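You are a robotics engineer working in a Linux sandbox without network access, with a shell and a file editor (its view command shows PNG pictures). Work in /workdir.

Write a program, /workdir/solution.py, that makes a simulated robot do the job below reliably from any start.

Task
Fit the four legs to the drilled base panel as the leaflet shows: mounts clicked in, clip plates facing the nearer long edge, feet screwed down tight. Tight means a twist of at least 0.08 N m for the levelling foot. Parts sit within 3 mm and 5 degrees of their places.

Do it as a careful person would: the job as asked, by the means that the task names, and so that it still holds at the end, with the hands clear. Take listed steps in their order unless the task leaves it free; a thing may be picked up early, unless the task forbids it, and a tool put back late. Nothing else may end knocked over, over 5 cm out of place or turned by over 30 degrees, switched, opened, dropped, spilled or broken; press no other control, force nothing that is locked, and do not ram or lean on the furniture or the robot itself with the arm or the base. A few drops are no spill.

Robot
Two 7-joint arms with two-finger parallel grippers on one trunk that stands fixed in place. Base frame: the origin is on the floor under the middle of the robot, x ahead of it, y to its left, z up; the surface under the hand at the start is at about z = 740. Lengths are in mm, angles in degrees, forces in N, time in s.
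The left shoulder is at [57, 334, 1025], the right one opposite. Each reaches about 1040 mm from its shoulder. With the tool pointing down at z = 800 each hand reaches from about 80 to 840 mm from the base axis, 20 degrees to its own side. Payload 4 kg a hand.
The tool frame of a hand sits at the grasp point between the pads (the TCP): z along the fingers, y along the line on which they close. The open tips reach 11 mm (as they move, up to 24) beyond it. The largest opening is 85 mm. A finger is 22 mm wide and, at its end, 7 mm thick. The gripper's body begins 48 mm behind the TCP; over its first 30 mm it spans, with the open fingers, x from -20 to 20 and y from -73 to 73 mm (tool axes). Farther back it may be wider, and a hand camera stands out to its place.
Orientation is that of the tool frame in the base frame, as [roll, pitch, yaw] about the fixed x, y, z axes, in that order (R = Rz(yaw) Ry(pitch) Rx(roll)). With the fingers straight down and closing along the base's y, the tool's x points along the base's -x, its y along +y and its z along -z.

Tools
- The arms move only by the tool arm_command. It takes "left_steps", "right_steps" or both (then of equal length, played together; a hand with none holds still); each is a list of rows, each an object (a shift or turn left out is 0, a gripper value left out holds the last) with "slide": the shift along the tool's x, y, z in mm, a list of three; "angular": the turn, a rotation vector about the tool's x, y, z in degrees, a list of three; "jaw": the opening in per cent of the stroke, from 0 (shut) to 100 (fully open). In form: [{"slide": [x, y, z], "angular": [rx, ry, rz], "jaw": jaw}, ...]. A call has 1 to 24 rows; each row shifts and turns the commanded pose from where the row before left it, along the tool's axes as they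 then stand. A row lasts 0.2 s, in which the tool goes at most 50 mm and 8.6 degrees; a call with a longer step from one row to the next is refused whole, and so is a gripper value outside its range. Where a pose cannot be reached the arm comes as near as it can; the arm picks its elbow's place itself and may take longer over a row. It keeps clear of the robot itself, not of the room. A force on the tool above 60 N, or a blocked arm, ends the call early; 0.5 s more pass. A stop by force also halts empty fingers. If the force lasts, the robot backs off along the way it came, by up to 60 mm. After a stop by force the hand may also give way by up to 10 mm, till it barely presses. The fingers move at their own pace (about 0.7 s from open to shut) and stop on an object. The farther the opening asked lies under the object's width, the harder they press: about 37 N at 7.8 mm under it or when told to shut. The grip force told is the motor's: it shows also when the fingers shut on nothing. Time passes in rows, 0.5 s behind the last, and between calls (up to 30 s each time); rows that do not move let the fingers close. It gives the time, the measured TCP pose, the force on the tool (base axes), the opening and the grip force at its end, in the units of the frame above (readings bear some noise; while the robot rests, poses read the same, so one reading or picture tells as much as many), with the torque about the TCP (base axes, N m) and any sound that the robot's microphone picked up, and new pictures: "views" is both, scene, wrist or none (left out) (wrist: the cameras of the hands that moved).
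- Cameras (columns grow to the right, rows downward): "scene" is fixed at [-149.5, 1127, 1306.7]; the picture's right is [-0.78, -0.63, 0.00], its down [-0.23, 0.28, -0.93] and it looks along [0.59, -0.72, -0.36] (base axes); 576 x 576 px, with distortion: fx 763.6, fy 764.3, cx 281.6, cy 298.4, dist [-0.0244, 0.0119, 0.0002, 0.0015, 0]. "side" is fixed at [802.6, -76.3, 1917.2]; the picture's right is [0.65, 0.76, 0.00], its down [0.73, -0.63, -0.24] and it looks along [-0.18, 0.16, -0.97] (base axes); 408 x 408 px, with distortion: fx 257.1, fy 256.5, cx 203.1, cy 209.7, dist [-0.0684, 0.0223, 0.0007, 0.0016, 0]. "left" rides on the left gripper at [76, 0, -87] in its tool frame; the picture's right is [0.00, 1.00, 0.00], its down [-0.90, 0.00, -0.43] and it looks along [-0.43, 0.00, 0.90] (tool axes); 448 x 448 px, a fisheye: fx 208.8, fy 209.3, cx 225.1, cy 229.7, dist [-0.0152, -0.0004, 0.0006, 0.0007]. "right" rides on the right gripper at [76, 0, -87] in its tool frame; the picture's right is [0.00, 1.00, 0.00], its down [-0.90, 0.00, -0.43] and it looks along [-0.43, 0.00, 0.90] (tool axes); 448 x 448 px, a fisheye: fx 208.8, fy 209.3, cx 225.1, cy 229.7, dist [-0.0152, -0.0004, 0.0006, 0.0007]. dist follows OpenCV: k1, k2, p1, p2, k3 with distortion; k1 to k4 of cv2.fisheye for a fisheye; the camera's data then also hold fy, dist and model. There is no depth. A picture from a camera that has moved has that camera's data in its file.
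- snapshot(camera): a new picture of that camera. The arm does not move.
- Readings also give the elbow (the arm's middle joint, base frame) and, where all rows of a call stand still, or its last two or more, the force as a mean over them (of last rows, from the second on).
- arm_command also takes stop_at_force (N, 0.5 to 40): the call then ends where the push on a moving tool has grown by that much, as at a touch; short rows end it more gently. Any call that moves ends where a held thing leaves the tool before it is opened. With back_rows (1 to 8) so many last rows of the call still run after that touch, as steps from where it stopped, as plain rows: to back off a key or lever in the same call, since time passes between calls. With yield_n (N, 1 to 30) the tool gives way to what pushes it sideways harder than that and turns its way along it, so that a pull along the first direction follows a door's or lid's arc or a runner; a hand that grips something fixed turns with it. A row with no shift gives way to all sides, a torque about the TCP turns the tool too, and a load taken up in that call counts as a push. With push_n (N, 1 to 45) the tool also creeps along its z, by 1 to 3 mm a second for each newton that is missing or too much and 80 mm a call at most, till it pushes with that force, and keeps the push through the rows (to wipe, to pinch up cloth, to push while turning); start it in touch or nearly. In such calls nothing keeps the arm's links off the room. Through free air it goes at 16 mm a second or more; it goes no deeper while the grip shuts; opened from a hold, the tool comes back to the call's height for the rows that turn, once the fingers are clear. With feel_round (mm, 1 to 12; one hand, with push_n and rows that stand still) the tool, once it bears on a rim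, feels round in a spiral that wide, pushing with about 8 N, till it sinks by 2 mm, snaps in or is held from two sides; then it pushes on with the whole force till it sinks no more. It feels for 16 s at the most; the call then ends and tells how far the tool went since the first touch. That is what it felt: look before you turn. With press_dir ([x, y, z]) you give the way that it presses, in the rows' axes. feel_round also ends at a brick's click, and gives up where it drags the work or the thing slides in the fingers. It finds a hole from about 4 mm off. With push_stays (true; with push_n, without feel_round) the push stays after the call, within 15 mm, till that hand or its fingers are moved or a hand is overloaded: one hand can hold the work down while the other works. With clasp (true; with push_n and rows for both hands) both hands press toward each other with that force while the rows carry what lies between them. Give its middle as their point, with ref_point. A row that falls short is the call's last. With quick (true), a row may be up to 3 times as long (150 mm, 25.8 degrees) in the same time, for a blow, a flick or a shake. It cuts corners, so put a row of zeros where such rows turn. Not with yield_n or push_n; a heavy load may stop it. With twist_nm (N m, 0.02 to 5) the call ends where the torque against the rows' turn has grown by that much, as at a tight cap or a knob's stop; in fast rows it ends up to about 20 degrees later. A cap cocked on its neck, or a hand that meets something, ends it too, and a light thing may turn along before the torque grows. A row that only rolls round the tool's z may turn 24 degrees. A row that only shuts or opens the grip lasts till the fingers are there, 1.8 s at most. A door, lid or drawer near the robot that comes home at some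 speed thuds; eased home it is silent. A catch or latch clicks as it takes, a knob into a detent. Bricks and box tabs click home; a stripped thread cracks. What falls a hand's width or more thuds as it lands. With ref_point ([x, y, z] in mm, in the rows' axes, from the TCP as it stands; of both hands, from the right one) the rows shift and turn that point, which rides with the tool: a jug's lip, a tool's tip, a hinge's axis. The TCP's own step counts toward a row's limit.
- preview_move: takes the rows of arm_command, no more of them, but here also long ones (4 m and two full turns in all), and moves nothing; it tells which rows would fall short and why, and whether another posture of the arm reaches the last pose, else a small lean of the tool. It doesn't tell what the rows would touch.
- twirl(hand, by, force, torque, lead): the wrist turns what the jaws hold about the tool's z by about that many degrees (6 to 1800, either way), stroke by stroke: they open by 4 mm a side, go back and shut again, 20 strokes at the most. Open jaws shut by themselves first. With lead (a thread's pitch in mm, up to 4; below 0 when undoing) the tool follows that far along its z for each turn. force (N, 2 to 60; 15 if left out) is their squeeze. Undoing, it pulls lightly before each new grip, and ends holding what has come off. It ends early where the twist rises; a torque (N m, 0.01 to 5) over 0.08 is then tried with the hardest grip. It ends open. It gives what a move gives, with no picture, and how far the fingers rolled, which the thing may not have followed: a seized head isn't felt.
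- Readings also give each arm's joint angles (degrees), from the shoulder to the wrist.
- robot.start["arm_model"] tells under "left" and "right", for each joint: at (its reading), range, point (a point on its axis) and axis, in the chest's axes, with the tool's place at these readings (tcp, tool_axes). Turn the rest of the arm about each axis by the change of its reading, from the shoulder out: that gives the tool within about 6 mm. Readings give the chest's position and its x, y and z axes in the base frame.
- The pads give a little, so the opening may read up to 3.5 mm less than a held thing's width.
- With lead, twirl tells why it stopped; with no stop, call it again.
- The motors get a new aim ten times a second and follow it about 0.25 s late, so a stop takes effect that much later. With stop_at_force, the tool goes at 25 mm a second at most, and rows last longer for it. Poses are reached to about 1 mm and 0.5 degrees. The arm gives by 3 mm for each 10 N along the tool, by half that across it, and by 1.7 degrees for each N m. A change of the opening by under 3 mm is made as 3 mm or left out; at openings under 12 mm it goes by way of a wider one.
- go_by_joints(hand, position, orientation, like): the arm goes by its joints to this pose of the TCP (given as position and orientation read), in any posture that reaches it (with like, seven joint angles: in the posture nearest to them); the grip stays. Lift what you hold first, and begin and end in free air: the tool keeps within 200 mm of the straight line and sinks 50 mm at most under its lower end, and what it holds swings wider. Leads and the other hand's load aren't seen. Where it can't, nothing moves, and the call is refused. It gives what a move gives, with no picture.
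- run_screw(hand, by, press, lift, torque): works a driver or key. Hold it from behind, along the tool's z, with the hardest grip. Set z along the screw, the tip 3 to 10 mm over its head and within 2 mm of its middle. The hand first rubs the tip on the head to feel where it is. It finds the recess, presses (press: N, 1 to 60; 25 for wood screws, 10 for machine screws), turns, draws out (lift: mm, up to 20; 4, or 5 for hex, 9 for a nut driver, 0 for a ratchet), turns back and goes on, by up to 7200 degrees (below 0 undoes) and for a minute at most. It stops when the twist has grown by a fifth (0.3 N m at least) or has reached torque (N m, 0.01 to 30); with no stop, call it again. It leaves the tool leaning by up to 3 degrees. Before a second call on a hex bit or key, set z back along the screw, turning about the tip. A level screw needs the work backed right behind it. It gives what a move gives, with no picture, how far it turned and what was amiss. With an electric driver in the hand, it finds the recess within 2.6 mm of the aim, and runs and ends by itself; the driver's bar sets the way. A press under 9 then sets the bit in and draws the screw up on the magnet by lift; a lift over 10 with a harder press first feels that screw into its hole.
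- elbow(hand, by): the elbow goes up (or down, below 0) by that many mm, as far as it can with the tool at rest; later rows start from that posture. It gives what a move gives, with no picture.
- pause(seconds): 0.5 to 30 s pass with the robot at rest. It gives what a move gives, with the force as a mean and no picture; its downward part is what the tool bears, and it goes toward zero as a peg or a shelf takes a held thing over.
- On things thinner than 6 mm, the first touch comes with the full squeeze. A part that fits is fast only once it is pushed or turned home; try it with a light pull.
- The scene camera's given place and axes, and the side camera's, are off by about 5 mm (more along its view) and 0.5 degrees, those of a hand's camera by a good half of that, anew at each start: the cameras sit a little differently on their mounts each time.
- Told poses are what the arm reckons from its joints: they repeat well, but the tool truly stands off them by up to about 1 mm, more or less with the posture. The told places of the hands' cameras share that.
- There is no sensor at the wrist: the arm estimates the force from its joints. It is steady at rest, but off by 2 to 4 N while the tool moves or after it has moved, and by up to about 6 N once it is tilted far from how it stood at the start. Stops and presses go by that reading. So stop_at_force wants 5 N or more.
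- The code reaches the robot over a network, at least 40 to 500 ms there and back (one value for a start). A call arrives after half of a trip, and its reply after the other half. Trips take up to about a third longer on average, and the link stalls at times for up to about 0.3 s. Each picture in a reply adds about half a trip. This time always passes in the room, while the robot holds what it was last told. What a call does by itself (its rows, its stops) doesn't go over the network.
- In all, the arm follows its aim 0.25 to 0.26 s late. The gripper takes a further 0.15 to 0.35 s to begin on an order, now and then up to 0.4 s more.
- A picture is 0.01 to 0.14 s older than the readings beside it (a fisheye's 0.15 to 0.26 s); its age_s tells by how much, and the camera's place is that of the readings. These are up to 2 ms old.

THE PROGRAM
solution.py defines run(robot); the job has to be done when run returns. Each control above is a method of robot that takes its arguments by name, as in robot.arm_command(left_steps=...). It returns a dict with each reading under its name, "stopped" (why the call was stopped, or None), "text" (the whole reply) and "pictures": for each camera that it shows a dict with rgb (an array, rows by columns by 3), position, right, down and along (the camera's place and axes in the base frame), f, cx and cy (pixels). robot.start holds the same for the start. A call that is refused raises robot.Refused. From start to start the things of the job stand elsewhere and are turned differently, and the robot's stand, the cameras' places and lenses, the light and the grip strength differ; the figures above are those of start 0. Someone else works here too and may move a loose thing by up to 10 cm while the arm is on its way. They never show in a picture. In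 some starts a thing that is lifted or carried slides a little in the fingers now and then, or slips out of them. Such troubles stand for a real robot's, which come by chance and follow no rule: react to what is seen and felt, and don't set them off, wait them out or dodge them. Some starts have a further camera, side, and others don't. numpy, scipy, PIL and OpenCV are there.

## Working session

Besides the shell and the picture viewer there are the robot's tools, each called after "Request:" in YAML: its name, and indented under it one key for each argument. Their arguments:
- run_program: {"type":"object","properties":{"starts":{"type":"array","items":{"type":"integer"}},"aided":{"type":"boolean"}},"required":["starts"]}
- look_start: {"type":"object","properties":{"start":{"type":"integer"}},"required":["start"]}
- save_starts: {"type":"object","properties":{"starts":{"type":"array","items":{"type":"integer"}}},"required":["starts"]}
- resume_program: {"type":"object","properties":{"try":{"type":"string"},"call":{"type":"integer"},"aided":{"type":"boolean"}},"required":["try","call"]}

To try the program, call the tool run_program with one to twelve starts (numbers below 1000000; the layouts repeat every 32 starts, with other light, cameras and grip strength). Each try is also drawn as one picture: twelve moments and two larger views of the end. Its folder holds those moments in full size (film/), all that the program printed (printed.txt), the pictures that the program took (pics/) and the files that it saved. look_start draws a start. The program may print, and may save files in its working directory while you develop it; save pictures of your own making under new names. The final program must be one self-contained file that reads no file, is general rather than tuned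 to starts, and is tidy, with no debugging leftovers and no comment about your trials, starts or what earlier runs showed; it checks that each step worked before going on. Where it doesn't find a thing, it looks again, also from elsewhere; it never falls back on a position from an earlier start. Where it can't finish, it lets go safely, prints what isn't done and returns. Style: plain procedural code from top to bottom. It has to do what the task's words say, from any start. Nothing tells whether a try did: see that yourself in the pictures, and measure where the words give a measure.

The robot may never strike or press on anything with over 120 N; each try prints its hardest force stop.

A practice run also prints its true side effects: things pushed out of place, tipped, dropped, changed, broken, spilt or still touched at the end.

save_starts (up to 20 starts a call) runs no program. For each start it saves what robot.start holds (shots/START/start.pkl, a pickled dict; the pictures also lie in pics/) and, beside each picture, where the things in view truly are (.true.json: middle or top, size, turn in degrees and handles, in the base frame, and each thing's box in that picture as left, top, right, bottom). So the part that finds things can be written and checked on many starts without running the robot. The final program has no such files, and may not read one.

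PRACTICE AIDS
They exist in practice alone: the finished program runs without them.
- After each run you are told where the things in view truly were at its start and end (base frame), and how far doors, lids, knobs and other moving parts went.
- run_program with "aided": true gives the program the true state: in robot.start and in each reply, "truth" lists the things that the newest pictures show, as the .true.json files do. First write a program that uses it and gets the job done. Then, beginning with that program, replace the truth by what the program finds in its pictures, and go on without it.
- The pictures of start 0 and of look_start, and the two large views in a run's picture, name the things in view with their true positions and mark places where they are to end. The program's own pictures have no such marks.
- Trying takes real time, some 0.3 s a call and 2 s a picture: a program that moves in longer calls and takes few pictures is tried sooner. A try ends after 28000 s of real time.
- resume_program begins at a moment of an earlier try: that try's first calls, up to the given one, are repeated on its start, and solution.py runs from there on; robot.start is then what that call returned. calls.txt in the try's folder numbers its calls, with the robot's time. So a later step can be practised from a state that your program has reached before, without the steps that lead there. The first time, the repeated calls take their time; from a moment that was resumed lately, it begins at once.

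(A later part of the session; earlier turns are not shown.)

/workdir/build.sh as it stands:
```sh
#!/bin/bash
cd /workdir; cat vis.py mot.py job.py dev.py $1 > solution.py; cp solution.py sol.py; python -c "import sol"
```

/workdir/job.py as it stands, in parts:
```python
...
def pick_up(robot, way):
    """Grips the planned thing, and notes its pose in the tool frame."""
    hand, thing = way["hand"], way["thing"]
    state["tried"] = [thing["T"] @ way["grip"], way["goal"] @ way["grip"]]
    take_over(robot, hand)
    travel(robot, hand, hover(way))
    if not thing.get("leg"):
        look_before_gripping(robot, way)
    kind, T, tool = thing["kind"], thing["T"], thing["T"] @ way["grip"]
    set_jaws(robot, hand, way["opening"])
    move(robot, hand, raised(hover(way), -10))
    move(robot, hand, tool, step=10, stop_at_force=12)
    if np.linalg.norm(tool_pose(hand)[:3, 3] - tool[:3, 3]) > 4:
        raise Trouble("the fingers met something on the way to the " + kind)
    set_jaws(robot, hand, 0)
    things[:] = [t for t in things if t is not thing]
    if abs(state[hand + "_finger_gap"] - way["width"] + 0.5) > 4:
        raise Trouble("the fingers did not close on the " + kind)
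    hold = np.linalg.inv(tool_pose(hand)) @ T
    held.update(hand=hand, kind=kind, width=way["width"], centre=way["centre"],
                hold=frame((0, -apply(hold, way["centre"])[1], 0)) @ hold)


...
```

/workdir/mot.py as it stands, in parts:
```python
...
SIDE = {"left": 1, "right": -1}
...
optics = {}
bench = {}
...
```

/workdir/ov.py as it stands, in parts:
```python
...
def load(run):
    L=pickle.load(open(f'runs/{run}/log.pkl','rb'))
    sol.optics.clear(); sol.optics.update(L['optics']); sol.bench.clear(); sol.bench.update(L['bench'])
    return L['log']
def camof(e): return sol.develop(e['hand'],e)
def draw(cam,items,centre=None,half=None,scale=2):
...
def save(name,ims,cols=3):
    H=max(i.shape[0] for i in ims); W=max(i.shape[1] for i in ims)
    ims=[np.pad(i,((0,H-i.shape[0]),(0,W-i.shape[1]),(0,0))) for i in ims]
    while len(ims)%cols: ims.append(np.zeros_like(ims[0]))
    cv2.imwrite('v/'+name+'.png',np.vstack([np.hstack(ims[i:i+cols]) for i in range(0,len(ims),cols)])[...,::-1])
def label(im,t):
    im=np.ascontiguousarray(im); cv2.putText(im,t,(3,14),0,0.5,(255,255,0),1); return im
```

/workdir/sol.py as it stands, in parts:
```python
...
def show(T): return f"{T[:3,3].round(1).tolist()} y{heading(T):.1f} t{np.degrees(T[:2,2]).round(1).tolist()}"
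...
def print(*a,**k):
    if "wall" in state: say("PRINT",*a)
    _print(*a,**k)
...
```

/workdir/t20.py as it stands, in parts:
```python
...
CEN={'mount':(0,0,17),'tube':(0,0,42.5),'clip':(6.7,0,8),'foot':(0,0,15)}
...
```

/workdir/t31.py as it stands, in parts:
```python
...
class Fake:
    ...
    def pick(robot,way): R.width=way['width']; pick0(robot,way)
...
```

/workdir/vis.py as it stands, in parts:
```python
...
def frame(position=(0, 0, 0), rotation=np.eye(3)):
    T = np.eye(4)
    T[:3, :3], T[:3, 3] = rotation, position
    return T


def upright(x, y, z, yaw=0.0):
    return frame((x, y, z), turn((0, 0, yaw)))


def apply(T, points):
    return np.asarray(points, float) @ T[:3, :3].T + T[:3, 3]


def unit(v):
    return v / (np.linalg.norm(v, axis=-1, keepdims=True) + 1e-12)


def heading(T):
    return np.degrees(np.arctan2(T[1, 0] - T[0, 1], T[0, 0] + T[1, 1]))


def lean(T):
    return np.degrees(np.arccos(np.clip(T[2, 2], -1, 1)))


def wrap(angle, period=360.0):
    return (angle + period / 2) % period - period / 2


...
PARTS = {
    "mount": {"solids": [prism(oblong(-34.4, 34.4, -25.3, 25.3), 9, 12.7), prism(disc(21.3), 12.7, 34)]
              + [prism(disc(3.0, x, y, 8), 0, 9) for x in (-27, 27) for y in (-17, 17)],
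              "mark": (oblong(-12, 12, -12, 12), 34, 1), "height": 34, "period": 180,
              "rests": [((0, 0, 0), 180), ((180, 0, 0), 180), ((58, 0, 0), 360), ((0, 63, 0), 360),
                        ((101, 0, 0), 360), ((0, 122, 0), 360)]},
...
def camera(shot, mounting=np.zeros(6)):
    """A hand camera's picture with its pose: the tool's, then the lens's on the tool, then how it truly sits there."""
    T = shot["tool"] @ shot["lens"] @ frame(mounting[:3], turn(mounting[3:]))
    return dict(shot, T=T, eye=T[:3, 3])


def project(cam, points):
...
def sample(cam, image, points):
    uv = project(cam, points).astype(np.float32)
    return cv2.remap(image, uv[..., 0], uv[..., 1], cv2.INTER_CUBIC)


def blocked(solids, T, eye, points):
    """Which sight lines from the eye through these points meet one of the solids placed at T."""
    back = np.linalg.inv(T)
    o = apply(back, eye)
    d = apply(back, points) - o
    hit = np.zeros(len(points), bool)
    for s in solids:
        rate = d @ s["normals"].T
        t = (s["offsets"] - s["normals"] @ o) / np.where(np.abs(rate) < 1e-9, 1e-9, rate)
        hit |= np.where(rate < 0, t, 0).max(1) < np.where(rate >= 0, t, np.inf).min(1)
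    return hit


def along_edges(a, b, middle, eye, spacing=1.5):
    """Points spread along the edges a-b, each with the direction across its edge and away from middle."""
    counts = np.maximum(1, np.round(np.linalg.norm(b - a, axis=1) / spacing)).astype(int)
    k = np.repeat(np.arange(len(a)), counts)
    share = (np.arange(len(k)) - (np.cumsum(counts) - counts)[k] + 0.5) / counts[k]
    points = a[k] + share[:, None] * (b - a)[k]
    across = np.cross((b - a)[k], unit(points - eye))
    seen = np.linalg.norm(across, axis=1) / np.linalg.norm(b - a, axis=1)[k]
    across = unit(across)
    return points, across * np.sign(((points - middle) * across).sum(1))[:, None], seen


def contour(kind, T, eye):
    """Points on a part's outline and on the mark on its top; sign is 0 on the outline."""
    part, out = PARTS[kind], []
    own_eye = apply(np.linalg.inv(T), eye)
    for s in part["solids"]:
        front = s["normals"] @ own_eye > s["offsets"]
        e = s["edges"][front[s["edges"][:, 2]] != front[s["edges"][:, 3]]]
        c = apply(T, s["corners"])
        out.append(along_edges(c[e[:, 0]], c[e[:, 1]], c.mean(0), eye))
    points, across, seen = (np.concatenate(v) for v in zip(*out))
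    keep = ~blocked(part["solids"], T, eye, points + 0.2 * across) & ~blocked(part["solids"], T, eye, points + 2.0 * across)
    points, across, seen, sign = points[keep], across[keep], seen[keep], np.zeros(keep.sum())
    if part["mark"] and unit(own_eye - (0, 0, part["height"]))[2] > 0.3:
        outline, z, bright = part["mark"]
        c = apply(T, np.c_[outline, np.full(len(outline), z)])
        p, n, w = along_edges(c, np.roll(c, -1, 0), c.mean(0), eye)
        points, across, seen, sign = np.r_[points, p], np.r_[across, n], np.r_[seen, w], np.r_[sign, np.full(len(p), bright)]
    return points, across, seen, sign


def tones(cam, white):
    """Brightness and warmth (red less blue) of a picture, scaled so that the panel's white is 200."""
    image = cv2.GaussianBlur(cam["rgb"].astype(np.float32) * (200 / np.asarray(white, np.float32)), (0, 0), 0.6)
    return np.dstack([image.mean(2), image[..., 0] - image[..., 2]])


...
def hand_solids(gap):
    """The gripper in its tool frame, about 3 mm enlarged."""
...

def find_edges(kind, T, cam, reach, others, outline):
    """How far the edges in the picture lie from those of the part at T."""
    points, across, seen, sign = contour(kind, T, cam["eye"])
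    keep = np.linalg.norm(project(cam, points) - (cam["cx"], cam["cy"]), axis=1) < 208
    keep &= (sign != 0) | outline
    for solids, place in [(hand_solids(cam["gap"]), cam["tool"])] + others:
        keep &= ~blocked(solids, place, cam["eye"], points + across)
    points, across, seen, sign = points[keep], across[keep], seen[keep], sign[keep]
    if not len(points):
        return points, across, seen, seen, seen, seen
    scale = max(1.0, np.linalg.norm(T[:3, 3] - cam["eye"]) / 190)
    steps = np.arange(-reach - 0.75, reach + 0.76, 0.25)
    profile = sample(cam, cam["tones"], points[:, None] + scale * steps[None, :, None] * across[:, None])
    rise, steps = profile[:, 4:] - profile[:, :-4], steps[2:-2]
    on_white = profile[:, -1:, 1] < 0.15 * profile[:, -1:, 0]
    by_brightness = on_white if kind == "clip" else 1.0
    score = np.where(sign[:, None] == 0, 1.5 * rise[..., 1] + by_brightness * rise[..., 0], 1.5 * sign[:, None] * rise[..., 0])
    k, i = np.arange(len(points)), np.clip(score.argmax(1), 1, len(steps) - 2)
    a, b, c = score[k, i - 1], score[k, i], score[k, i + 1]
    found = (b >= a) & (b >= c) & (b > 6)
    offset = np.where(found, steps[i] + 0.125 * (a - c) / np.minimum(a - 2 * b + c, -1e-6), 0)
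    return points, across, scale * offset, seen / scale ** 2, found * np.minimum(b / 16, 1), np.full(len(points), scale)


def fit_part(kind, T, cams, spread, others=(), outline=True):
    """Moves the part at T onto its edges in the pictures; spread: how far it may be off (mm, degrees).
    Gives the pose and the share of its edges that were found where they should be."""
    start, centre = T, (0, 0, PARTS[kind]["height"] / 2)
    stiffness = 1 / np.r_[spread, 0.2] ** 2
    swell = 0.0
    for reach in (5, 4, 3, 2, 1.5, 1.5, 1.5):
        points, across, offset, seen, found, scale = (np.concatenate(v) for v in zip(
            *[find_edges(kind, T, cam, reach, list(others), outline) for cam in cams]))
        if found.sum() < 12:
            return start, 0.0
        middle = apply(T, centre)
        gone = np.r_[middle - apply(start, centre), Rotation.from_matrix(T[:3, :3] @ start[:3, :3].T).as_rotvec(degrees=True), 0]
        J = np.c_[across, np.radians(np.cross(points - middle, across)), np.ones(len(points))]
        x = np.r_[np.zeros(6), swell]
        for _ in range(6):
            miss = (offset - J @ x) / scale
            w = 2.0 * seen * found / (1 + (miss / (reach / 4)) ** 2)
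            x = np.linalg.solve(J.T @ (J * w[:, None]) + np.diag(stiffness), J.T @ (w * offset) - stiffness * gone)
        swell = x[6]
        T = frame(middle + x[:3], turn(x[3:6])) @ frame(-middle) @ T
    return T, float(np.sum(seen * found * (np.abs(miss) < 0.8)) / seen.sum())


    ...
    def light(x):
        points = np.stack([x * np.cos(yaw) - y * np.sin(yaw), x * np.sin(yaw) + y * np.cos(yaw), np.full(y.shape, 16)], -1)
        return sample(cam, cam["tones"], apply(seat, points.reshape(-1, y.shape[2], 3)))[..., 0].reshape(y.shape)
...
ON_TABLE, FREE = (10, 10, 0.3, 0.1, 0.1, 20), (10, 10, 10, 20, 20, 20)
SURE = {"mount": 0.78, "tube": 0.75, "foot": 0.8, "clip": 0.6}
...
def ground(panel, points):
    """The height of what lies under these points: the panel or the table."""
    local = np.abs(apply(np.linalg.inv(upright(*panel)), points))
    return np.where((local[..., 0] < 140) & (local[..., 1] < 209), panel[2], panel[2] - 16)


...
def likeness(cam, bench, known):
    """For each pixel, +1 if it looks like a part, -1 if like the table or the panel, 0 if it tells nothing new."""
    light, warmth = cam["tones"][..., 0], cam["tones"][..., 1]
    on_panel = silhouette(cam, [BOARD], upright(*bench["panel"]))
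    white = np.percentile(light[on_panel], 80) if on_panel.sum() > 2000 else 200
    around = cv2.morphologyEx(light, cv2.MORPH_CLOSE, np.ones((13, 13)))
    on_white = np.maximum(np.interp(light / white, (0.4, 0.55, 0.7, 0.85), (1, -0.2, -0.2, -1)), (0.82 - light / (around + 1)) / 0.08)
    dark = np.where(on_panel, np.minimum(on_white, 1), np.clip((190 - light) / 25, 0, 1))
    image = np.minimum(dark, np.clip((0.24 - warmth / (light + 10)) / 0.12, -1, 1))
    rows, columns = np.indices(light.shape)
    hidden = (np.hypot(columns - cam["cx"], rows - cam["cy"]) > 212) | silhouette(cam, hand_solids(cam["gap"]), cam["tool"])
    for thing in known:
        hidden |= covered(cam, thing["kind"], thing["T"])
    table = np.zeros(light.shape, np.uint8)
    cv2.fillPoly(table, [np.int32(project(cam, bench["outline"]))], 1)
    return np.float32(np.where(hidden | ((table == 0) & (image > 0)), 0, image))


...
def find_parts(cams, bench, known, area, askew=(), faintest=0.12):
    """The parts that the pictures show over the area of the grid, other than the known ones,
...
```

```bash
cd /workdir && grep -n "PRINT" runs/012_start0/trace.txt | head -3; awk '/step clip far left 0/{p=1} p{print; n++} n>24{exit}' runs/012_start0/trace.txt | sed -e "s/'//g" -e 's/stop_at_force/saf/' -e 's/ \[\]$//' -e 's/, /,/g' -e 's/  */ /g' | cut -c1-230
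```

```text
204: 548.5 PRINT far left leg, clip: the part slipped out of the fingers
253: 712.0 PRINT near left leg, clip: no clip was found that can be gripped
257: 718.8 PRINT near left leg, clip: the clip cannot be gripped in its seat
 526.7 step clip far left 0
 526.7 plan direct 11.6 left clip [617.1,423.8,740.5] y-2.0 t[-0.0,0.0] w 42.5 pitch 0 open 62.5 pick [617. 424. 764. 178. -0. -0. -0.] goal [693. 180. 805. 180. 0. 0. 0.] lean 0
 535.0 #49 pick clip [617.1,423.8,740.5] y-2.0 t[-0.0,0.0] -> [616.7,423.9,740.5] y-1.8 t[0.0,-0.0] 0.74
 542.5 l {saf: 12} [617.2,423.7,764.6] [179.8,-0.4,-1.6] F [-1.0,-0.4,1.3] gap 62.5 q4 80.4 q7 11.4
 544.4 carry 13 rows z [37,37,37,37,53,53,53]
 548.5 l {} [623.6,180.1,826.8] [-180.0,-0.2,0.0] F [-0.8,0.3,-0.2] gap 0.0 q4 73.4 q7 -13.6 [stopped in row 17 (left hand): the held thing left the tool; the commanded pose is now the measured one]
 548.5 PRINT far left leg,clip: the part slipped out of the fingers
 548.5 step clip far left 1
 553.6 #50 check
 553.6 plate -23.5 0.08878656
 577.9 seed [716.89 404.67 739.99] 0.85 (foot,[716.3,403.2,740.1] y-1.7 t[0.0,-0.0],0.95,np.float64(0.66))
 577.9 seed [872.84 248.62 739.99] 0.84 (foot,[866.7,253.9,739.9] y1.4 t[-0.0,0.0],0.99,np.float64(0.63))
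 577.9 seed [456.91 452.75 739.99] 0.48 (clip,[477.6,445.8,740.3] y157.9 t[-0.0,0.0],0.67,np.float64(0.8))
 577.9 seed [628.83 184.7 755.99] 0.45 None
 577.9 seed [644.82 172.69 755.99] 0.25 None
 577.9 seed [632.83 204.7 755.99] 0.23 None
 577.9 seed [608.83 188.7 755.99] 0.23 None
 577.9 seed [624.82 164.7 755.99] 0.16 None
 577.9 seed [628.83 184.7 755.99] 0.45 None
 577.9 seed [644.82 172.69 755.99] 0.25 None
 577.9 seed [632.83 204.7 755.99] 0.23 None
 577.9 seed [608.83 188.7 755.99] 0.23 None
 577.9 seed [624.82 164.7 755.99] 0.16 None
 577.9 things 15 [(f,671,-357),(f,555,-448),(f,716,403),(f,866,253),(c,477,445)]
 619.9 seed [624.83 188.7 755.99] 0.39 None
```

```bash
cd /workdir && awk '/step clip far left 0/{p=1} p{print; n++} n>32{exit}' runs/012_start12/trace.txt | grep -v seed | sed -e "s/'//g" -e 's/stop_at_force/saf/' -e 's/ \[\]$//' -e 's/, /,/g' -e 's/  */ /g' | cut -c1-230
```

```text
 493.6 step clip far left 0
 493.6 plan direct 13.2 left clip [706.8,389.6,740.2] y-149.9 t[-0.0,-0.0] w 42.5 pitch 0 open 62.5 pick [707. 390. 764. 30. 0. -0. 0.] goal [694. 180. 805. 180. 0. 0. 0.] lean 0
 504.2 #48 pick clip [706.8,389.6,740.2] y-149.9 t[-0.0,-0.0] -> [707.0,389.4,740.3] y-149.7 t[-0.0,-0.0] 0.73
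 512.0 l {saf: 12} [706.9,389.1,763.3] [-179.7,0.4,-149.9] F [0.5,-1.0,0.1] gap 62.4 q4 56.3 q7 146.7
 513.8 carry 22 rows z [37,37,37,37,37,53,53,53]
 517.8 l {} [600.7,276.0,793.2] [179.9,0.4,-53.7] F [-0.3,-0.3,-1.1] gap 27.2 q4 84.4 q7 55.4 [stopped in row 16 (left hand): the held thing left the tool; the commanded pose is now the measured one]
 517.8 PRINT far left leg,clip: the part slipped out of the fingers
 517.8 step clip far left 1
 524.3 #49 check
 524.3 plate -40.0 0.039590463
 548.5 things 16 [(f,868,-261),(f,763,-286),(f,703,517),(f,509,497),(c,589,307),(c,465,399)]
 548.5 plan direct 11.9 left clip [589.8,307.8,740.3] y-85.7 t[-0.0,0.0] w 42.5 pitch 0 open 62.5 pick [590. 308. 764. 94. -0. -0. -0.] goal [694. 180. 805. 180. 0. 0. 0.] lean 0
 559.5 #56 pick clip [589.8,307.8,740.3] y-85.7 t[-0.0,0.0] -> [590.3,308.3,740.3] y-86.0 t[0.0,0.0] 0.75
 567.3 l {saf: 12} [590.5,308.4,765.2] [179.9,0.1,-85.8] F [2.0,-0.4,0.6] gap 62.4 q4 88.2 q7 87.7
 569.1 carry 13 rows z [37,52,53,53,53,53,53]
 573.3 l {} [623.4,179.8,837.7] [-179.9,-0.1,0.3] F [0.7,-1.1,-0.6] gap 0.0 q4 73.4 q7 2.1 [stopped in row 18 (left hand): the held thing left the tool; the commanded pose is now the measured one]
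 573.3 PRINT far left leg,clip: the part slipped out of the fingers
 573.3 step clip far left 2
 578.2 #57 check
 578.2 plate 40.0 0.03906919
```

```bash
cd /workdir && cat > t34.py <<'E'
from ov import *
run,t0,t1=sys.argv[1],float(sys.argv[2]),float(sys.argv[3]); c=np.array(eval(sys.argv[4]),float); half=int(sys.argv[5]) if len(sys.argv)>5 else 60
L=load(run); ims=[]; ims2=[]
for i,e in enumerate(L):
    if t0<=e['time']<=t1:
        cam=camof(e)
        if np.linalg.norm(project(cam,c)-224)>200: continue
        ims.append(label(draw(cam,[(t['kind'],t['T'],(0,255,0)) for t in e['things'] if np.linalg.norm(t['T'][:3,3]-c)<150],c,half,2),f"{i} {e['tag']}"))
        lk=likeness(cam,sol.bench,[t for t in e['things'] if t['leg']])
        ims2.append(draw(dict(cam,rgb=np.uint8(np.dstack([127+127*lk]*3))),[],c,half,2))
        tr=[(t['name'][-4:],t['centre'],t['tilt']) for t in e['truth'] or [] if np.linalg.norm(t['centre']-c)<70]
        print(i,e['time'],tr)
save('a',ims[:6]+ims2[:6],min(len(ims),6))
E
OMP_NUM_THREADS=1 python t34.py 012_start0 553 578 "(628,170,760)" 55
```

```text
50 553.6 [('clip', [625.0, 183.0, 764.0], 0), ('ount', [693.0, 180.0, 764.0], 0)]
51 556.7 [('clip', [625.0, 183.0, 764.0], 0), ('ount', [693.0, 180.0, 764.0], 0)]
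52 559.2 [('clip', [625.0, 183.0, 764.0], 0), ('ount', [693.0, 180.0, 764.0], 0)]
53 565.8 [('clip', [625.0, 183.0, 764.0], 0), ('ount', [693.0, 180.0, 764.0], 0)]
54 570.3 [('clip', [625.0, 183.0, 764.0], 0), ('ount', [693.0, 180.0, 764.0], 0)]
55 575.6 [('clip', [625.0, 183.0, 764.0], 0), ('ount', [693.0, 180.0, 764.0], 0)]
56 577.9 [('clip', [625.0, 183.0, 764.0], 0), ('ount', [693.0, 180.0, 764.0], 0)]
```

View /workdir/v/a.png

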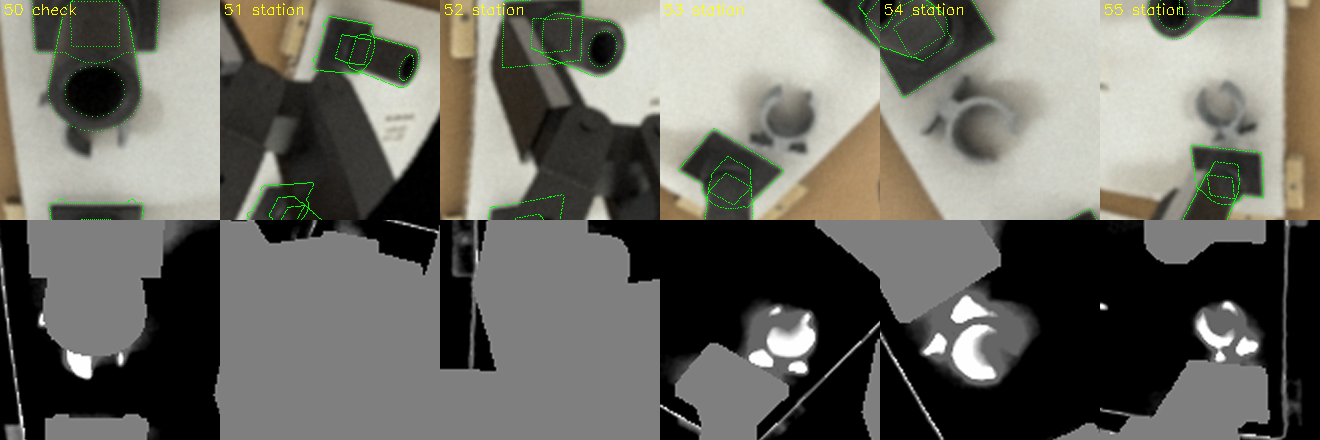

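```bash
cd /workdir && cat > t35.py <<'E'
# collect all surveys of a run as test cases
from ov import *
NM={'leg mount':'mount','leg tube':'tube','kickboard clip':'clip','levelling foot':'foot'}
cases=[]
for run in sys.argv[2:]:
    L=load(run); i=0; seen=set()
    while i<len(L):
        j=i
        while j<len(L) and L[j]['tag']=='station' and L[j]['hand']==L[i]['hand'] and j-i<6: j+=1
        if j-i==6 and i>=18 and L[i]['info'][-1]==30 and L[i]['info'][2]==210:
            tr={}
            for e in L[i:j]:
                for t in e['truth'] or []:
                    if t['name'] in NM: tr[tuple(t['centre'])]=t
            key=(L[i]['hand'],tuple(sorted(tr)))
            if key not in seen:
                seen.add(key)
                cases.append(dict(run=run,hand=L[i]['hand'],time=L[i]['time'],shots=[{k:v for k,v in e.items() if k not in('truth','things')} for e in L[i:j]],truth=list(tr.values()),known=[t for t in L[i]['things'] if t['leg']],bench=dict(sol.bench),optics=dict(sol.optics)))
            i=j
        else: i+=1
print([(c['run'][9:],c['hand'][0],int(c['time'])) for c in cases])
pickle.dump(cases,open(sys.argv[1],'wb'))
E
OMP_NUM_THREADS=1 python t35.py sv12.pkl $(ls runs | grep ^012_); cat > t36.py <<'E'
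from ov import *
from t20 import CEN
NM={'leg mount':'mount','leg tube':'tube','kickboard clip':'clip','levelling foot':'foot'}
C=pickle.load(open('sv12.pkl','rb'))
for c in C:
    sol.bench.update(c['bench']); sol.optics.update(c['optics'])
    for t in c['truth']:
        if t['name']=='kickboard clip' and abs(t['centre'][2]-764)<2 and not t['tilt']:
            a=t['yaw']-90; T=upright(*t['centre'],a)@frame((-6.7,0,-8)); out=[]
            for e in c['shots']:
                cam=camof(e)
                if np.linalg.norm(cam['eye']-T[:3,3])>330 or np.linalg.norm(project(cam,T[:3,3])-224)>190 or blocked(hand_solids(85),cam['tool'],cam['eye'],T[None,:3,3])[0]: continue
                an=np.radians(np.arange(-120,121,20)); top=sample(cam,cam['tones'],apply(T,np.c_[19.4*np.cos(an),19.4*np.sin(an),16+0*an])[None])[0]
                an=np.radians(np.arange(0,360,10)); sh=sample(cam,cam['tones'],apply(T,np.c_[6+38*np.cos(an),38*np.sin(an),0*an])[None])[0]
                w=np.percentile(sh[:,0],85); s=sh[(sh[:,0]<0.9*w)&(sh[:,0]>0.5*w)]
                out.append(f"w{w:.0f}/{np.median(sh[sh[:,0]>0.95*w,1]):.0f} top{np.median(top[:,0])/w:.2f}/{np.median(top[:,1]):.0f} sh{np.median(s[:,0])/w if len(s) else 0:.2f}/{np.median(s[:,1]) if len(s) else 0:.0f}")
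            print(c['run'],int(c['time']),t['centre'],' | '.join(out))
E
OMP_NUM_THREADS=1 python t36.py
```

```text
[('0', 'l', 556), ('0', 'r', 639), ('1', 'r', 161), ('10', 'r', 195), ('11', 'l', 671), ('11', 'r', 835), ('12', 'l', 527), ('12', 'l', 581), ('12', 'r', 709), ('12', 'l', 840), ('12', 'r', 942), ('19', 'l', 629), ('29', 'r', 216), ('29', 'l', 417), ('29', 'l', 625), ('29', 'r', 735), ('29', 'l', 949), ('29', 'r', 1066), ('29', 'l', 1246), ('29', 'r', 1412), ('29', 'l', 2064), ('29', 'r', 2181), ('29', 'r', 2318), ('29', 'l', 2525), ('29', 'r', 2689), ('29', 'l', 2907), ('29', 'r', 3056)]
012_start0 556 [625.0, 183.0, 764.0] w198/1 top0.67/-3 sh0.74/0 | w182/-0 top0.74/-3 sh0.80/3
012_start0 639 [625.0, 183.0, 764.0] w190/1 top0.76/-2 sh0.82/6
012_start11 671 [570.0, 47.0, 764.0] w171/1 top0.77/-7 sh0.81/6 | w178/0 top0.72/-7 sh0.82/7
012_start11 835 [570.0, 47.0, 764.0] w194/-3 top0.75/-10 sh0.82/3 | w210/-3 top0.74/-11 sh0.85/2
012_start12 581 [622.0, 181.0, 764.0] w189/2 top0.65/-4 sh0.76/8
012_start12 709 [622.0, 181.0, 764.0] 
012_start12 840 [624.0, 140.0, 764.0] w189/2 top0.71/-6 sh0.79/6 | w219/1 top0.72/-7 sh0.84/6
012_start12 942 [624.0, 140.0, 764.0] w171/4 top0.71/-5 sh0.80/3 | w149/4 top0.69/-4 sh0.82/2
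```

```bash
cd /workdir && grep -B4 -A1 "left the tool" runs/012_start19/trace.txt runs/010_start*/trace.txt runs/00[5-9]_start*/trace.txt | grep -v seed | sed -e "s/'//g" -e 's/stop_at_force/saf/' -e 's/ \[\]$//' -e 's/, /,/g' -e 's/  */ /g' -e 's/runs.//' -e 's/.trace.txt//' | cut -c1-200; grep -c . runs/012_start0/calls.txt; grep -n -B3 -A3 "548" runs/012_start0/calls.txt | cut -c1-200 | head -12
```

```text
012_start19- 592.7 plan direct 8.5 left foot [605.5,592.1,740.8] y1.0 t[0.0,-0.0] w 53.5 pitch 0 open 73.5 pick [605. 592. 771. 181. 0. 0. 0.] goal [568. 230. 861. 60. 0. 0. 0.] lean 0
012_start19- 600.0 #54 pick foot [605.5,592.1,740.8] y1.0 t[0.0,-0.0] -> [606.2,592.1,740.8] y2.3 t[-0.0,-0.0] 0.96
012_start19- 607.8 l {saf: 12} [605.8,592.4,771.7] [-179.7,0.1,2.5] F [-0.6,2.0,1.0] gap 74.0 q4 69.2 q7 22.8
012_start19- 609.8 carry 17 rows z [43,43,43,43,43,43,52,59,64]
012_start19: 614.0 l {} [627.3,337.0,798.6] [-179.7,0.2,-101.1] F [0.3,1.6,-0.1] gap 10.8 q4 78.3 q7 85.5 [stopped in row 16 (left hand): the held thing left the tool; the commanded pose is now the me
012_start19- 614.0 PRINT near left leg,foot: the part slipped out of the fingers
--
010_start1- 211.0 step tube near left 0
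010_start1- 211.0 plan direct 3.8 left [585.8,577.3,739.9] y49.9 t[0.0,-0.0] pitch 0 open 54 pick [586. 577. 816. 230. 0. 0. 0.] goal [518. 230. 837. 180. 0. 0. 0.]
010_start1- 216.3 #30 pick tube [585.8,577.3,739.9] y49.9 t[0.0,-0.0] -> [585.9,577.8,739.9] y51.0 t[0.0,-0.0] 0.97
010_start1- 222.1 l {saf: 12} [586.1,577.9,815.3] [179.9,0.0,51.0] F [1.4,0.2,3.2] gap 54.4 q4 75.3 q7 -1.5
010_start1: 226.4 l {} [469.5,284.0,876.1] [-179.9,-0.4,7.9] F [0.9,-0.3,1.0] gap 0.0 q4 108.9 q7 6.3 [stopped in row 12 (left hand): the held thing left the tool; the commanded pose is now the measur
010_start1- 226.4 PRINT near left leg,tube: the part slipped out of the fingers
339
254-254 537.4 s arm_command
255-255 542.5 s arm_command
256-256 544.4 s arm_command
257:257 548.5 s arm_command
258-258 550.2 s arm_command
259-259 552.0 s arm_command
260-260 553.6 s arm_commandgrep: runs/00[5-9]_start*/trace.txt: No such file or directory
```

```bash
cd /workdir && cat t27.py; python - <<'E'
import pickle
S=pickle.load(open('/workdir/drops.pkl','rb')); print(len(S),S[0].keys(),S[0]['cams'][0].keys(),len(S[0]['cams']))
E
```

```text
from t26 import *
import time
from multiprocessing import Pool
sol.log=lambda *a:None
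bad=pickle.load(open('bad.pkl','rb'))
def prep(s):
    return [dict(c,tones=tones(c,s['optics'][c['hand']]['white'])) for c in s['cams']]
def one(b):
    i,x=b; s=S[i]; cams=prep(s); B=s['bench']; t0=time.time()
    d=np.linalg.norm(B['grid'][...,:2]-x['centre'][:2],axis=2); kind=NM[x['name']]
    first=find_parts(cams,B,[],d<90); known=[t for t in first if t['quality']>sol.SURE-(0.13 if t['kind']=='clip' else 0)]
    t1=time.time()
    f=known+find_parts(cams,B,known,d<60,tuple(PARTS))
    d,t=match(x,f)
    dl=99 if t is None else min(abs(lean(t['T'])-x['tilt']),abs(180-lean(t['T'])-x['tilt']) if kind=='clip' else 99)
    fp=[(t['kind'],round(t['quality'],2)) for t in f if min(np.linalg.norm(apply(t['T'],CEN[t['kind']])-y['centre']) for y in s['truth'])>12]
    ok=d<4 and t['kind']==kind and dl<6
    return ok,f"{i} {kind[0]}{x['tilt']} "+(f"{'ok' if ok else 'BAD '+t['kind']} d{d:.0f} l{dl:.0f} q{t['quality']:.2f}" if d<30 else 'NONE')+(f" fp{fp}" if fp else '')+f" {time.time()-t1:.0f}s"
if __name__=='__main__':
    with Pool(2) as p: R=p.map(one,bad,1)
    print(sum(r[0] for r in R),len(R),'; '.join(r[1] for r in R))
77 dict_keys(['run', 'time', 'kind', 'cams', 'truth', 'bench', 'optics', 'hand', 'dropped']) dict_keys(['position', 'right', 'down', 'along', 'f', 'cx', 'cy', 'fy', 'dist', 'model', 'age_s', 'rgb', 'tool', 'lens', 'gap', 'hand', 'tag', 'info', 'time', 'T', 'eye']) 6
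```

```bash
cd /workdir && cat > t37.py <<'E'
# recognition of displaced parts: all logged surveys
from ov import *
from t20 import CEN
import time,glob
from multiprocessing import Pool
sol.log=lambda *a:None
NM={'leg mount':'mount','leg tube':'tube','kickboard clip':'clip','levelling foot':'foot'}
S=[dict(s,known=[]) for s in pickle.load(open('drops.pkl','rb')) if s['truth']]
for f in sorted(glob.glob('sv*.pkl')):
    for c in pickle.load(open(f,'rb')):
        c['cams']=[camera(e,c['optics'][c['hand']]['mounting']) for e in c['shots']]; S.append(c)
cases=[]; seen=set()
for i,s in enumerate(S):
    P=s['bench']['panel']
    for x in s['truth']:
        c=np.array(x['centre']); kind=NM.get(x['name'])
        if not kind or c[2]<700 or SIDE[s['hand']]*(c[1]-P[1])<-90: continue
        if any(np.linalg.norm(apply(t['T'],CEN[t['kind']])-c)<8 for t in s['known']): continue
        key=(s['run'],tuple(c),s['hand'])
        if key in seen or not(x['tilt'] or ground(P,c)>750): continue
        seen.add(key); cases.append((i,x))
def prep(s): return [dict(c,tones=tones(c,s['optics'][s['hand']]['white'])) for c in s['cams']]
def one(b):
    i,x=b; s=S[i]; cams=prep(s); B=s['bench']; kind=NM[x['name']]
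    d=np.linalg.norm(B['grid'][...,:2]-x['centre'][:2],axis=2)
    first=find_parts(cams,B,s['known'],d<90)[0]; f=[t for t in first if t['quality']>SURE[t['kind']]]
    def match(f): return min([(np.linalg.norm(apply(t['T'],CEN[t['kind']])-x['centre']),t) for t in f],key=lambda c:c[0],default=(99,None))
    if match(f)[0]>20: f=f+[t for t in find_parts(cams,B,s['known']+f,d<60,[kind],0.15)[0] if t['kind']==kind]
    d,t=match(f)
    dl=99 if t is None else min(abs(lean(t['T'])-x['tilt']),abs(180-lean(t['T'])-x['tilt']) if kind=='clip' else 99)
    fp=[(t['kind'],round(t['quality'],2)) for t in f if min(np.linalg.norm(apply(t['T'],CEN[t['kind']])-y['centre']) for y in s['truth'])>12]
    ok=d<4 and t['kind']==kind and dl<6
    if ok and kind=='clip' and not x['tilt']: ok=abs(wrap(x['yaw']-90-heading(t['T'])))<4
    return ok and not fp,f"{i}{kind[0]}{x['tilt']}{'P' if ground(B['panel'],np.array(x['centre']))>750 else ''} "+(f"{'ok' if ok else 'BAD '+t['kind']} d{d:.0f} l{dl:.0f} q{t['quality']:.2f}" if d<30 else 'NONE')+(f" fp{fp}" if fp else '')
if __name__=='__main__':
    sel=[b for b in cases if len(sys.argv)<2 or NM[b[1]['name']] in sys.argv[1:]]
    t0=time.time()
    with Pool(2) as p: R=p.map(one,sel,1)
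    print(sum(r[0] for r in R),len(R),round(time.time()-t0),'s:','; '.join(r[1] for r in R if not r[0] or len(sys.argv)>1))
E
OMP_NUM_THREADS=1 timeout 570 python t37.py
```

```text
(no output)
```

```bash
cd /workdir && OMP_NUM_THREADS=1 timeout 560 python t37.py clip; python -c "
import t37; from collections import Counter; print(Counter(x['name'] for i,x in t37.cases))"
```

```text
14 21 281 s: 3c158 ok d1 l0 q0.51; 4c180 ok d1 l0 q0.58; 11c86 NONE; 15c180 ok d0 l0 q0.75; 17c180 ok d1 l0 q0.76; 26c90 ok d1 l0 q0.83; 29c180 ok d1 l0 q0.83; 33c25 ok d2 l1 q0.55; 35c90 ok d2 l0 q0.78; 36c180 ok d1 l0 q0.83; 45c180 ok d2 l0 q0.74; 53c90 ok d1 l0 q0.66; 57c180 ok d1 l0 q0.79; 58c180 NONE; 70c90 ok d2 l0 q0.80; 71c90 ok d1 l0 q0.85; 73c0P NONE; 77c0P NONE; 78c0P NONE; 80c0P NONE; 82c0P NONE
Counter({'leg tube': 27, 'levelling foot': 23, 'leg mount': 22, 'kickboard clip': 21})
```

```bash
cd /workdir && python - <<'E'
s=open('vis.py').read()
old=s[s.index("    white = np.percentile(light[on_panel], 80)"):s.index("    dark = np.where(on_panel")]
new='''    white, tint = 200, 0
    if on_panel.sum() > 2000:
        white = np.percentile(light[on_panel], 80)
        tint = np.median(warmth[on_panel & (light > 0.9 * white)])
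    around = cv2.morphologyEx(light, cv2.MORPH_CLOSE, np.ones((13, 13)))
    cool = np.minimum((tint - 1 - cv2.GaussianBlur(warmth, (0, 0), 1)) / 3, (0.85 - light / white) / 0.05)
    on_white = np.max([np.interp(light / white, (0.4, 0.55, 0.7, 0.85), (1, -0.2, -0.2, -1)), (0.82 - light / (around + 1)) / 0.08, cool], 0)
'''
s=s.replace(old,new); open('vis.py','w').write(s)
E
./build.sh; cat > t38.py <<'E'
from t37 import *
ims=[];ims2=[]
for n in map(int,sys.argv[1:]):
  for i,x in cases:
    if i==n and 'clip' in x['name']:
        s=S[i]; c=np.array(x['centre']); cams=[k for k in prep(s) if np.linalg.norm(project(k,c)-224)<190 and not blocked(hand_solids(85),k['tool'],k['eye'],c[None])[0]]
        for cam in sorted(cams,key=lambda k:np.linalg.norm(k['eye']-c))[:2]:
            ims.append(label(draw(cam,[],c,32,2),f"{i}")); lk=likeness(cam,s['bench'],s['known'])
            ims2.append(draw(dict(cam,rgb=np.uint8(np.dstack([127+127*lk]*3))),[],c,32,2))
save('a',ims+ims2,len(ims))
E
OMP_NUM_THREADS=1 python t38.py 11 58 73 77 80 82
```

```text
(no output)
```

View /workdir/v/a.png

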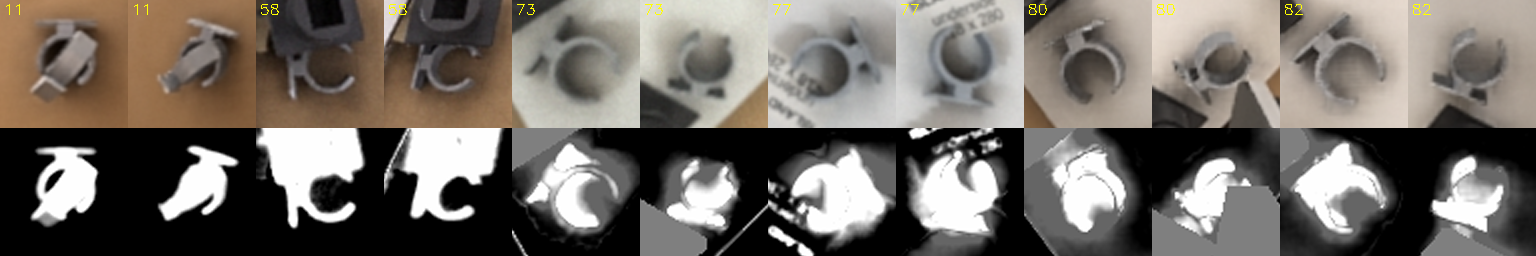

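```bash
cd /workdir && python - <<'E'
s=open('vis.py').read()
s=s.replace('''def blocked(solids, T, eye, points):
    """Which sight lines from the eye through these points meet one of the solids placed at T."""''','''def blocked(solids, T, eye, points, upto=np.inf):
    """Which sight lines from the eye through these points (at 1) meet one of the solids placed at T."""''')
s=s.replace("np.where(rate >= 0, t, np.inf).min(1)\n    return hit","np.where(rate >= 0, t, upto).min(1)\n    return hit")
s=s.replace("((points - middle) * across)","((points - np.broadcast_to(middle, a.shape)[k]) * across)")
old=s[s.index("def contour("):s.index("def tones(")]
new='''def outline_of(solids, T, eye):
    out = []
    for s in solids:
        front = s["normals"] @ apply(np.linalg.inv(T), eye) > s["offsets"]
        e = s["edges"][front[s["edges"][:, 2]] != front[s["edges"][:, 3]]]
        c = apply(T, s["corners"])
        out.append(along_edges(c[e[:, 0]], c[e[:, 1]], c.mean(0), eye))
    points, across, seen = (np.concatenate(v) for v in zip(*out))
    keep = ~blocked(solids, T, eye, points + 0.2 * across) & ~blocked(solids, T, eye, points + 2.0 * across)
    return points[keep], across[keep], seen[keep]


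def creases_of(solids, T, eye):
    """The edges in sight between a face that is lit from above and one in the shade."""
    ends = apply(T, np.concatenate([s["corners"][s["edges"][:, :2]] for s in solids]))
    normals = np.concatenate([s["normals"][s["edges"][:, 2:]] for s in solids]) @ T[:3, :3].T
    lit, shaded = (normals[np.arange(len(ends)), pick(normals[..., 2], 1)] for pick in (np.argmax, np.argmin))
    sight = unit(eye - ends.mean(1))
    keep = (lit[:, 2] - shaded[:, 2] > 0.6) & (np.sum(lit * sight, 1) > 0.3) & (np.sum(shaded * sight, 1) > 0.12)
    points, across, seen = along_edges(ends[keep, 0], ends[keep, 1], (ends.mean(1) + lit - shaded)[keep], eye)
    keep = ~blocked(solids, T, eye, points + 0.5 * unit(eye - points), 1) & ~blocked(solids, T, eye, points + 0.5 * across, 1)
    return points[keep], across[keep], seen[keep]


def contour(kind, T, eye):
    """Points on a part's outline (sign 0) and on the edges within it (+1 if darker inside, -1 if lighter)."""
    part = PARTS[kind]
    groups = [(outline_of(part["solids"], T, eye), 0)]
    if not part["mark"]:
        groups.append((creases_of(part["solids"], T, eye), -1))
    elif unit(eye - apply(T, (0, 0, part["height"]))) @ T[:3, 2] > 0.3:
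        outline, z, sign = part["mark"]
        c = apply(T, np.c_[outline, np.full(len(outline), z)])
        groups.append((along_edges(c, np.roll(c, -1, 0), c.mean(0), eye), sign))
    return [np.concatenate(v) for v in zip(*[(*edges, np.full(len(edges[0]), sign)) for edges, sign in groups])]


'''
s=s.replace(old,new); open('vis.py','w').write(s)
E
./build.sh; cat > t39.py <<'E'
from t37 import *
ims=[]
for n in map(int,sys.argv[1:]):
  for i,x in cases:
    if i==n and 'clip' in x['name']:
        s=S[i]; c=np.array(x['centre']); cams=[k for k in prep(s) if np.linalg.norm(project(k,c)-224)<190 and not blocked(hand_solids(85),k['tool'],k['eye'],c[None])[0]]
        cams=sorted(cams,key=lambda k:np.linalg.norm(k['eye']-c))[:4]
        T0=upright(*c,x['yaw']-90)@frame((-6.7,0,-8)); others=[(PARTS[t['kind']]['solids'],t['T']) for t in s['known']]
        res=[fit_part('clip',T0@upright(dx,dy,0,a),cams,ON_TABLE,others) for dx,dy,a in((0,0,0),(2,2,8),(-3,1,-10),(0,0,25),(0,0,90),(0,0,180))]
        print(i,[(show(np.linalg.inv(T0)@T)[:-13],round(q,2)) for T,q in res[:3]],[round(q,2) for T,q in res[3:]])
        for cam in cams[:2]: ims.append(label(draw(cam,[('clip',res[0][0],(0,255,0))],c,30,3),f"{i}"))
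save('a',ims,len(ims))
E
OMP_NUM_THREADS=1 python t39.py 73 77 80 82
```

```text
73 [('[-0.8, -0.4, -0.8] y-0.3', 0.5), ('[-0.8, -0.4, -0.9] y-0.2', 0.5), ('[-0.8, -0.4, -0.8] y-0.3', 0.49)] [0.5, 0.22, 0.24]
77 [('[0.6, 0.4, -0.1] y0.1', 0.34), ('[0.6, 0.4, -0.1] y0.2', 0.34), ('[0.6, 0.4, -0.1] y0.2', 0.34)] [0.35, 0.25, 0.3]
80 [('[0.1, -0.5, -0.5] y0.0', 0.49), ('[0.0, -0.5, -0.5] y0.0', 0.49), ('[0.0, -0.6, -0.5] y0.0', 0.48)] [0.48, 0.29, 0.29]
82 [('[-0.2, -0.3, -0.6] y-0.1', 0.5), ('[-0.2, -0.3, -0.6] y-0.1', 0.5), ('[-0.2, -0.3, -0.6] y-0.2', 0.5)] [0.5, 0.3, 0.29]
```

View /workdir/v/a.png

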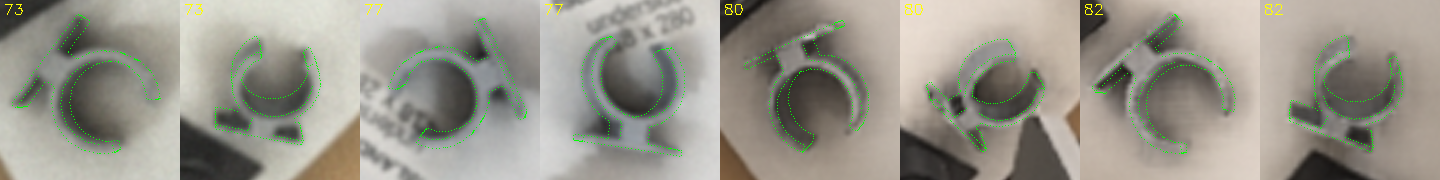

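```bash
cd /workdir && cat > t40.py <<'E'
from ov import *
import random
random.seed(1)
out=[]
for s in (0,11,12):
    L=load(f'012_start{s}'); o=[]
    for i,e in enumerate(L):
        for t in e['truth'] or []:
            c=np.array(t['centre'])
            if t['name']=='kickboard clip' and abs(c[2]-764)<2:
                cam=camera(e,sol.optics[e['hand']]['mounting'])
                if np.linalg.norm(cam['eye']-c)<330 and np.linalg.norm(project(cam,c)-224)<190 and not blocked(hand_solids(cam['gap']),cam['tool'],cam['eye'],c+np.array([(0,0,0),(20,0,0),(-20,0,0),(0,20,0),(0,-20,0)])).any():
                    others=[(PARTS[k['kind']]['solids'],k['T']) for k in e['things'] if k['leg']]
                    if any(blocked(so,T,cam['eye'],c[None])[0] for so,T in others): continue
                    cam=camof(e); cam.pop('truth'); cam.pop('things')
                    o.append(dict(s=s,cam=cam,T=upright(*c,t['yaw']-90)@frame((-6.7,0,-8)),others=others))
    random.shuffle(o); out+=o[:10]; print(s,len(o))
pickle.dump(out,open('clipsP.pkl','wb'))
E
OMP_NUM_THREADS=1 python t40.py; cat > t41.py <<'E'
from ov import *
import inspect as I
C=pickle.load(open('clipsP.pkl','rb'))
src=open('vis.py').read(); src=src[src.index('def find_edges'):src.index('def fit_part')]
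def test(name,*subs):
    t=src
    for a,b in subs:
        assert a in t,a
        t=t.replace(a,b)
    exec(t,sol.__dict__); R={}
    for c in C:
        T,q=fit_part('clip',c['T']@upright(1.5,-1,0,6),[c['cam']],ON_TABLE,c['others'])
        w=max(fit_part('clip',c['T']@upright(0,0,0,a),[c['cam']],ON_TABLE,c['others'])[1] for a in(75,130,180,230,285))
        e=np.linalg.inv(c['T'])@T
        R.setdefault(c['s'],[]).append((q,w,q-w,np.linalg.norm(e[:2,3]),abs(heading(e))))
    print(name,' | '.join(f"q{np.mean(r,0)[0]:.2f} min{np.min(r,0)[0]:.2f} w{np.mean(r,0)[1]:.2f} gapmin{np.min(r,0)[2]:.2f} e{np.max(r,0)[3]:.1f} y{np.max(r,0)[4]:.1f}" for r in R.values()),flush=True)
if __name__=='__main__':
    wide=("rise, steps = profile[:, 4:] - profile[:, :-4], steps[2:-2]","rise, steps = profile[:, 8:] - profile[:, :-8], steps[4:-4]"),("-reach - 0.75, reach + 0.76","-reach - 1.25, reach + 1.26")
    ab=("by_brightness * rise[..., 0]","by_brightness * np.abs(rise[..., 0])")
    low=("(b > 6)","(b > 3)"),("b / 16","b / 8")
    test('base'); test('wide',*wide); test('abs',ab); test('low',*low); test('abs low',ab,*low); test('wide abs',ab,*wide)
    test('warm3 low',("1.5 * rise[..., 1]","3 * rise[..., 1]"),*low)
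E
OMP_NUM_THREADS=1 timeout 570 python t41.py
```

```text
0 19
11 120
12 114
base q0.52 min0.33 w0.33 gapmin0.10 e1.4 y1.4 | q0.38 min0.30 w0.32 gapmin-0.01 e5.9 y0.4 | q0.43 min0.28 w0.29 gapmin0.05 e4.0 y4.7
wide q0.54 min0.36 w0.37 gapmin0.10 e1.6 y1.8 | q0.41 min0.35 w0.34 gapmin-0.00 e5.6 y0.9 | q0.47 min0.36 w0.34 gapmin0.07 e4.2 y3.4
abs q0.60 min0.50 w0.42 gapmin0.12 e1.4 y1.6 | q0.56 min0.48 w0.45 gapmin0.07 e1.6 y1.2 | q0.63 min0.54 w0.42 gapmin0.15 e1.2 y0.8
low q0.56 min0.34 w0.39 gapmin0.04 e2.2 y1.5 | q0.43 min0.35 w0.36 gapmin-0.01 e5.6 y0.7 | q0.48 min0.33 w0.36 gapmin-0.02 e3.2 y6.1
abs low q0.63 min0.54 w0.51 gapmin0.07 e1.4 y1.8 | q0.62 min0.53 w0.51 gapmin0.06 e1.6 y1.4 | q0.67 min0.61 w0.48 gapmin0.12 e1.2 y0.9
wide abs q0.62 min0.53 w0.48 gapmin0.08 e1.5 y1.7 | q0.59 min0.51 w0.49 gapmin0.06 e1.6 y1.0 | q0.64 min0.56 w0.46 gapmin0.13 e1.1 y1.2
warm3 low q0.58 min0.40 w0.42 gapmin0.07 e1.4 y1.6 | q0.48 min0.38 w0.41 gapmin-0.01 e2.1 y0.9 | q0.53 min0.34 w0.39 gapmin-0.04 e3.3 y2.8
```

```bash
cd /workdir && python - <<'E'
s=open('vis.py').read()
old=s[s.index("    on_white = profile[:, -1:, 1]"):s.index("    k, i = np.arange(len(points))")]
new='''    on_grey = profile[:, -1:, 1] < 0.15 * profile[:, -1:, 0]
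    lighter = on_grey * np.abs(rise[..., 0]) if kind == "clip" else rise[..., 0]
    score = np.where(sign[:, None] == 0, 1.5 * rise[..., 1] + lighter, 1.5 * sign[:, None] * rise[..., 0])
'''
s=s.replace(old,new); open('vis.py','w').write(s)
E
./build.sh; OMP_NUM_THREADS=1 timeout 560 python t37.py clip
```

```text
20 21 290 s: 3c158 ok d1 l0 q0.58; 4c180 ok d1 l0 q0.68; 11c86 ok d1 l1 q0.59; 15c180 ok d0 l0 q0.79; 17c180 ok d1 l0 q0.79; 26c90 ok d1 l0 q0.75; 29c180 ok d1 l0 q0.86; 33c25 ok d2 l2 q0.61; 35c90 ok d2 l0 q0.70; 36c180 ok d1 l0 q0.82; 45c180 ok d2 l0 q0.78; 53c90 ok d1 l0 q0.54; 57c180 ok d0 l0 q0.84; 58c180 NONE; 70c90 ok d2 l0 q0.68; 71c90 ok d1 l0 q0.80; 73c0P ok d1 l0 q0.56; 77c0P ok d1 l2 q0.54; 78c0P ok d1 l2 q0.51; 80c0P ok d1 l1 q0.58; 82c0P ok d0 l0 q0.60
```

```bash
cd /workdir && tail -qn1 runs/012_*/trace.txt; cat > t42.py <<'E'
from t37 import *
import cProfile,pstats
sol.log=lambda w,*a: print(w,a[0].round(),round(float(a[1]),2),a[2] and (a[2]['kind'],round(a[2]['quality'],2),round(lean(a[2]['T'])),round(a[2]['share'],2)))
b=[b for b in cases if b[0]==int(sys.argv[1]) and 'clip' in b[1]['name']][0]
cProfile.run('print(one(b))','prof')
pstats.Stats('prof').sort_stats('cumtime').print_stats(16)
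E
OMP_NUM_THREADS=1 python t42.py 77 | grep -v "^$" | cut -c1-130
```

```text
 742.2 end wall 1033
 611.7 end wall 868
 834.9 end wall 1157
3156.3 end wall 4437
3348.6 end wall 4907
 625.9 end wall 936
1314.6 end wall 1893
3153.1 end wall 8147
seed [565.  57. 756.] 0.83 None
seed [565.  37. 756.] 0.64 None
seed [585.  57. 756.] 0.57 None
seed [565.  77. 756.] 0.45 None
seed [545.  53. 756.] 0.43 None
seed [585.  33. 756.] 0.3 None
seed [585.  77. 756.] 0.22 None
seed [545.  33. 756.] 0.19 None
seed [569.  17. 756.] 0.18 ('clip', 0.59, 0, np.float64(0.84))
seed [565.  57. 756.] 0.83 ('clip', 0.54, 2, np.float64(0.81))
seed [577.  41. 756.] 0.28 None
seed [573.  77. 756.] 0.16 None
(True, '77c0P ok d1 l2 q0.54')
Thu Dec 31 03:12:57 2026    prof
         11502719 function calls (11502675 primitive calls) in 45.570 seconds
   Ordered by: cumulative time
   List reduced from 303 to 16 due to restriction <16>
   ncalls  tottime  percall  cumtime  percall filename:lineno(function)
        1    0.000    0.000   45.570   45.570 {built-in method builtins.exec}
        1    0.000    0.000   45.570   45.570 <string>:1(<module>)
        1    0.002    0.002   45.570   45.570 /workdir/t37.py:23(one)
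        2    0.091    0.045   45.520   22.760 /workdir/sol.py:469(find_parts)
       12    0.020    0.002   45.067    3.756 /workdir/sol.py:449(identify)
       84    0.001    0.000   25.454    0.303 /workdir/sol.py:440(fitted)
      120    0.340    0.003   25.451    0.212 /workdir/sol.py:230(fit_part)
     2520    0.756    0.000   24.640    0.010 /workdir/sol.py:206(find_edges)
      204    0.020    0.000   19.369    0.095 /workdir/sol.py:430(ranked)
     3576   11.136    0.003   19.338    0.005 /workdir/sol.py:409(best_cover)
     2520    0.104    0.000   18.722    0.007 /workdir/sol.py:171(contour)
     2520    0.584    0.000   14.996    0.006 /workdir/sol.py:147(outline_of)
    15330    5.595    0.000   14.083    0.001 /workdir/sol.py:122(blocked)
   631753    8.896    0.000    8.896    0.000 {method 'reduce' of 'numpy.ufunc' objects}
    33260    1.446    0.000    5.766    0.000 /workdir/sol.py:135(along_edges)
    12228    0.526    0.000    4.651    0.000 /workdir/sol.py:376(silhouette)
```

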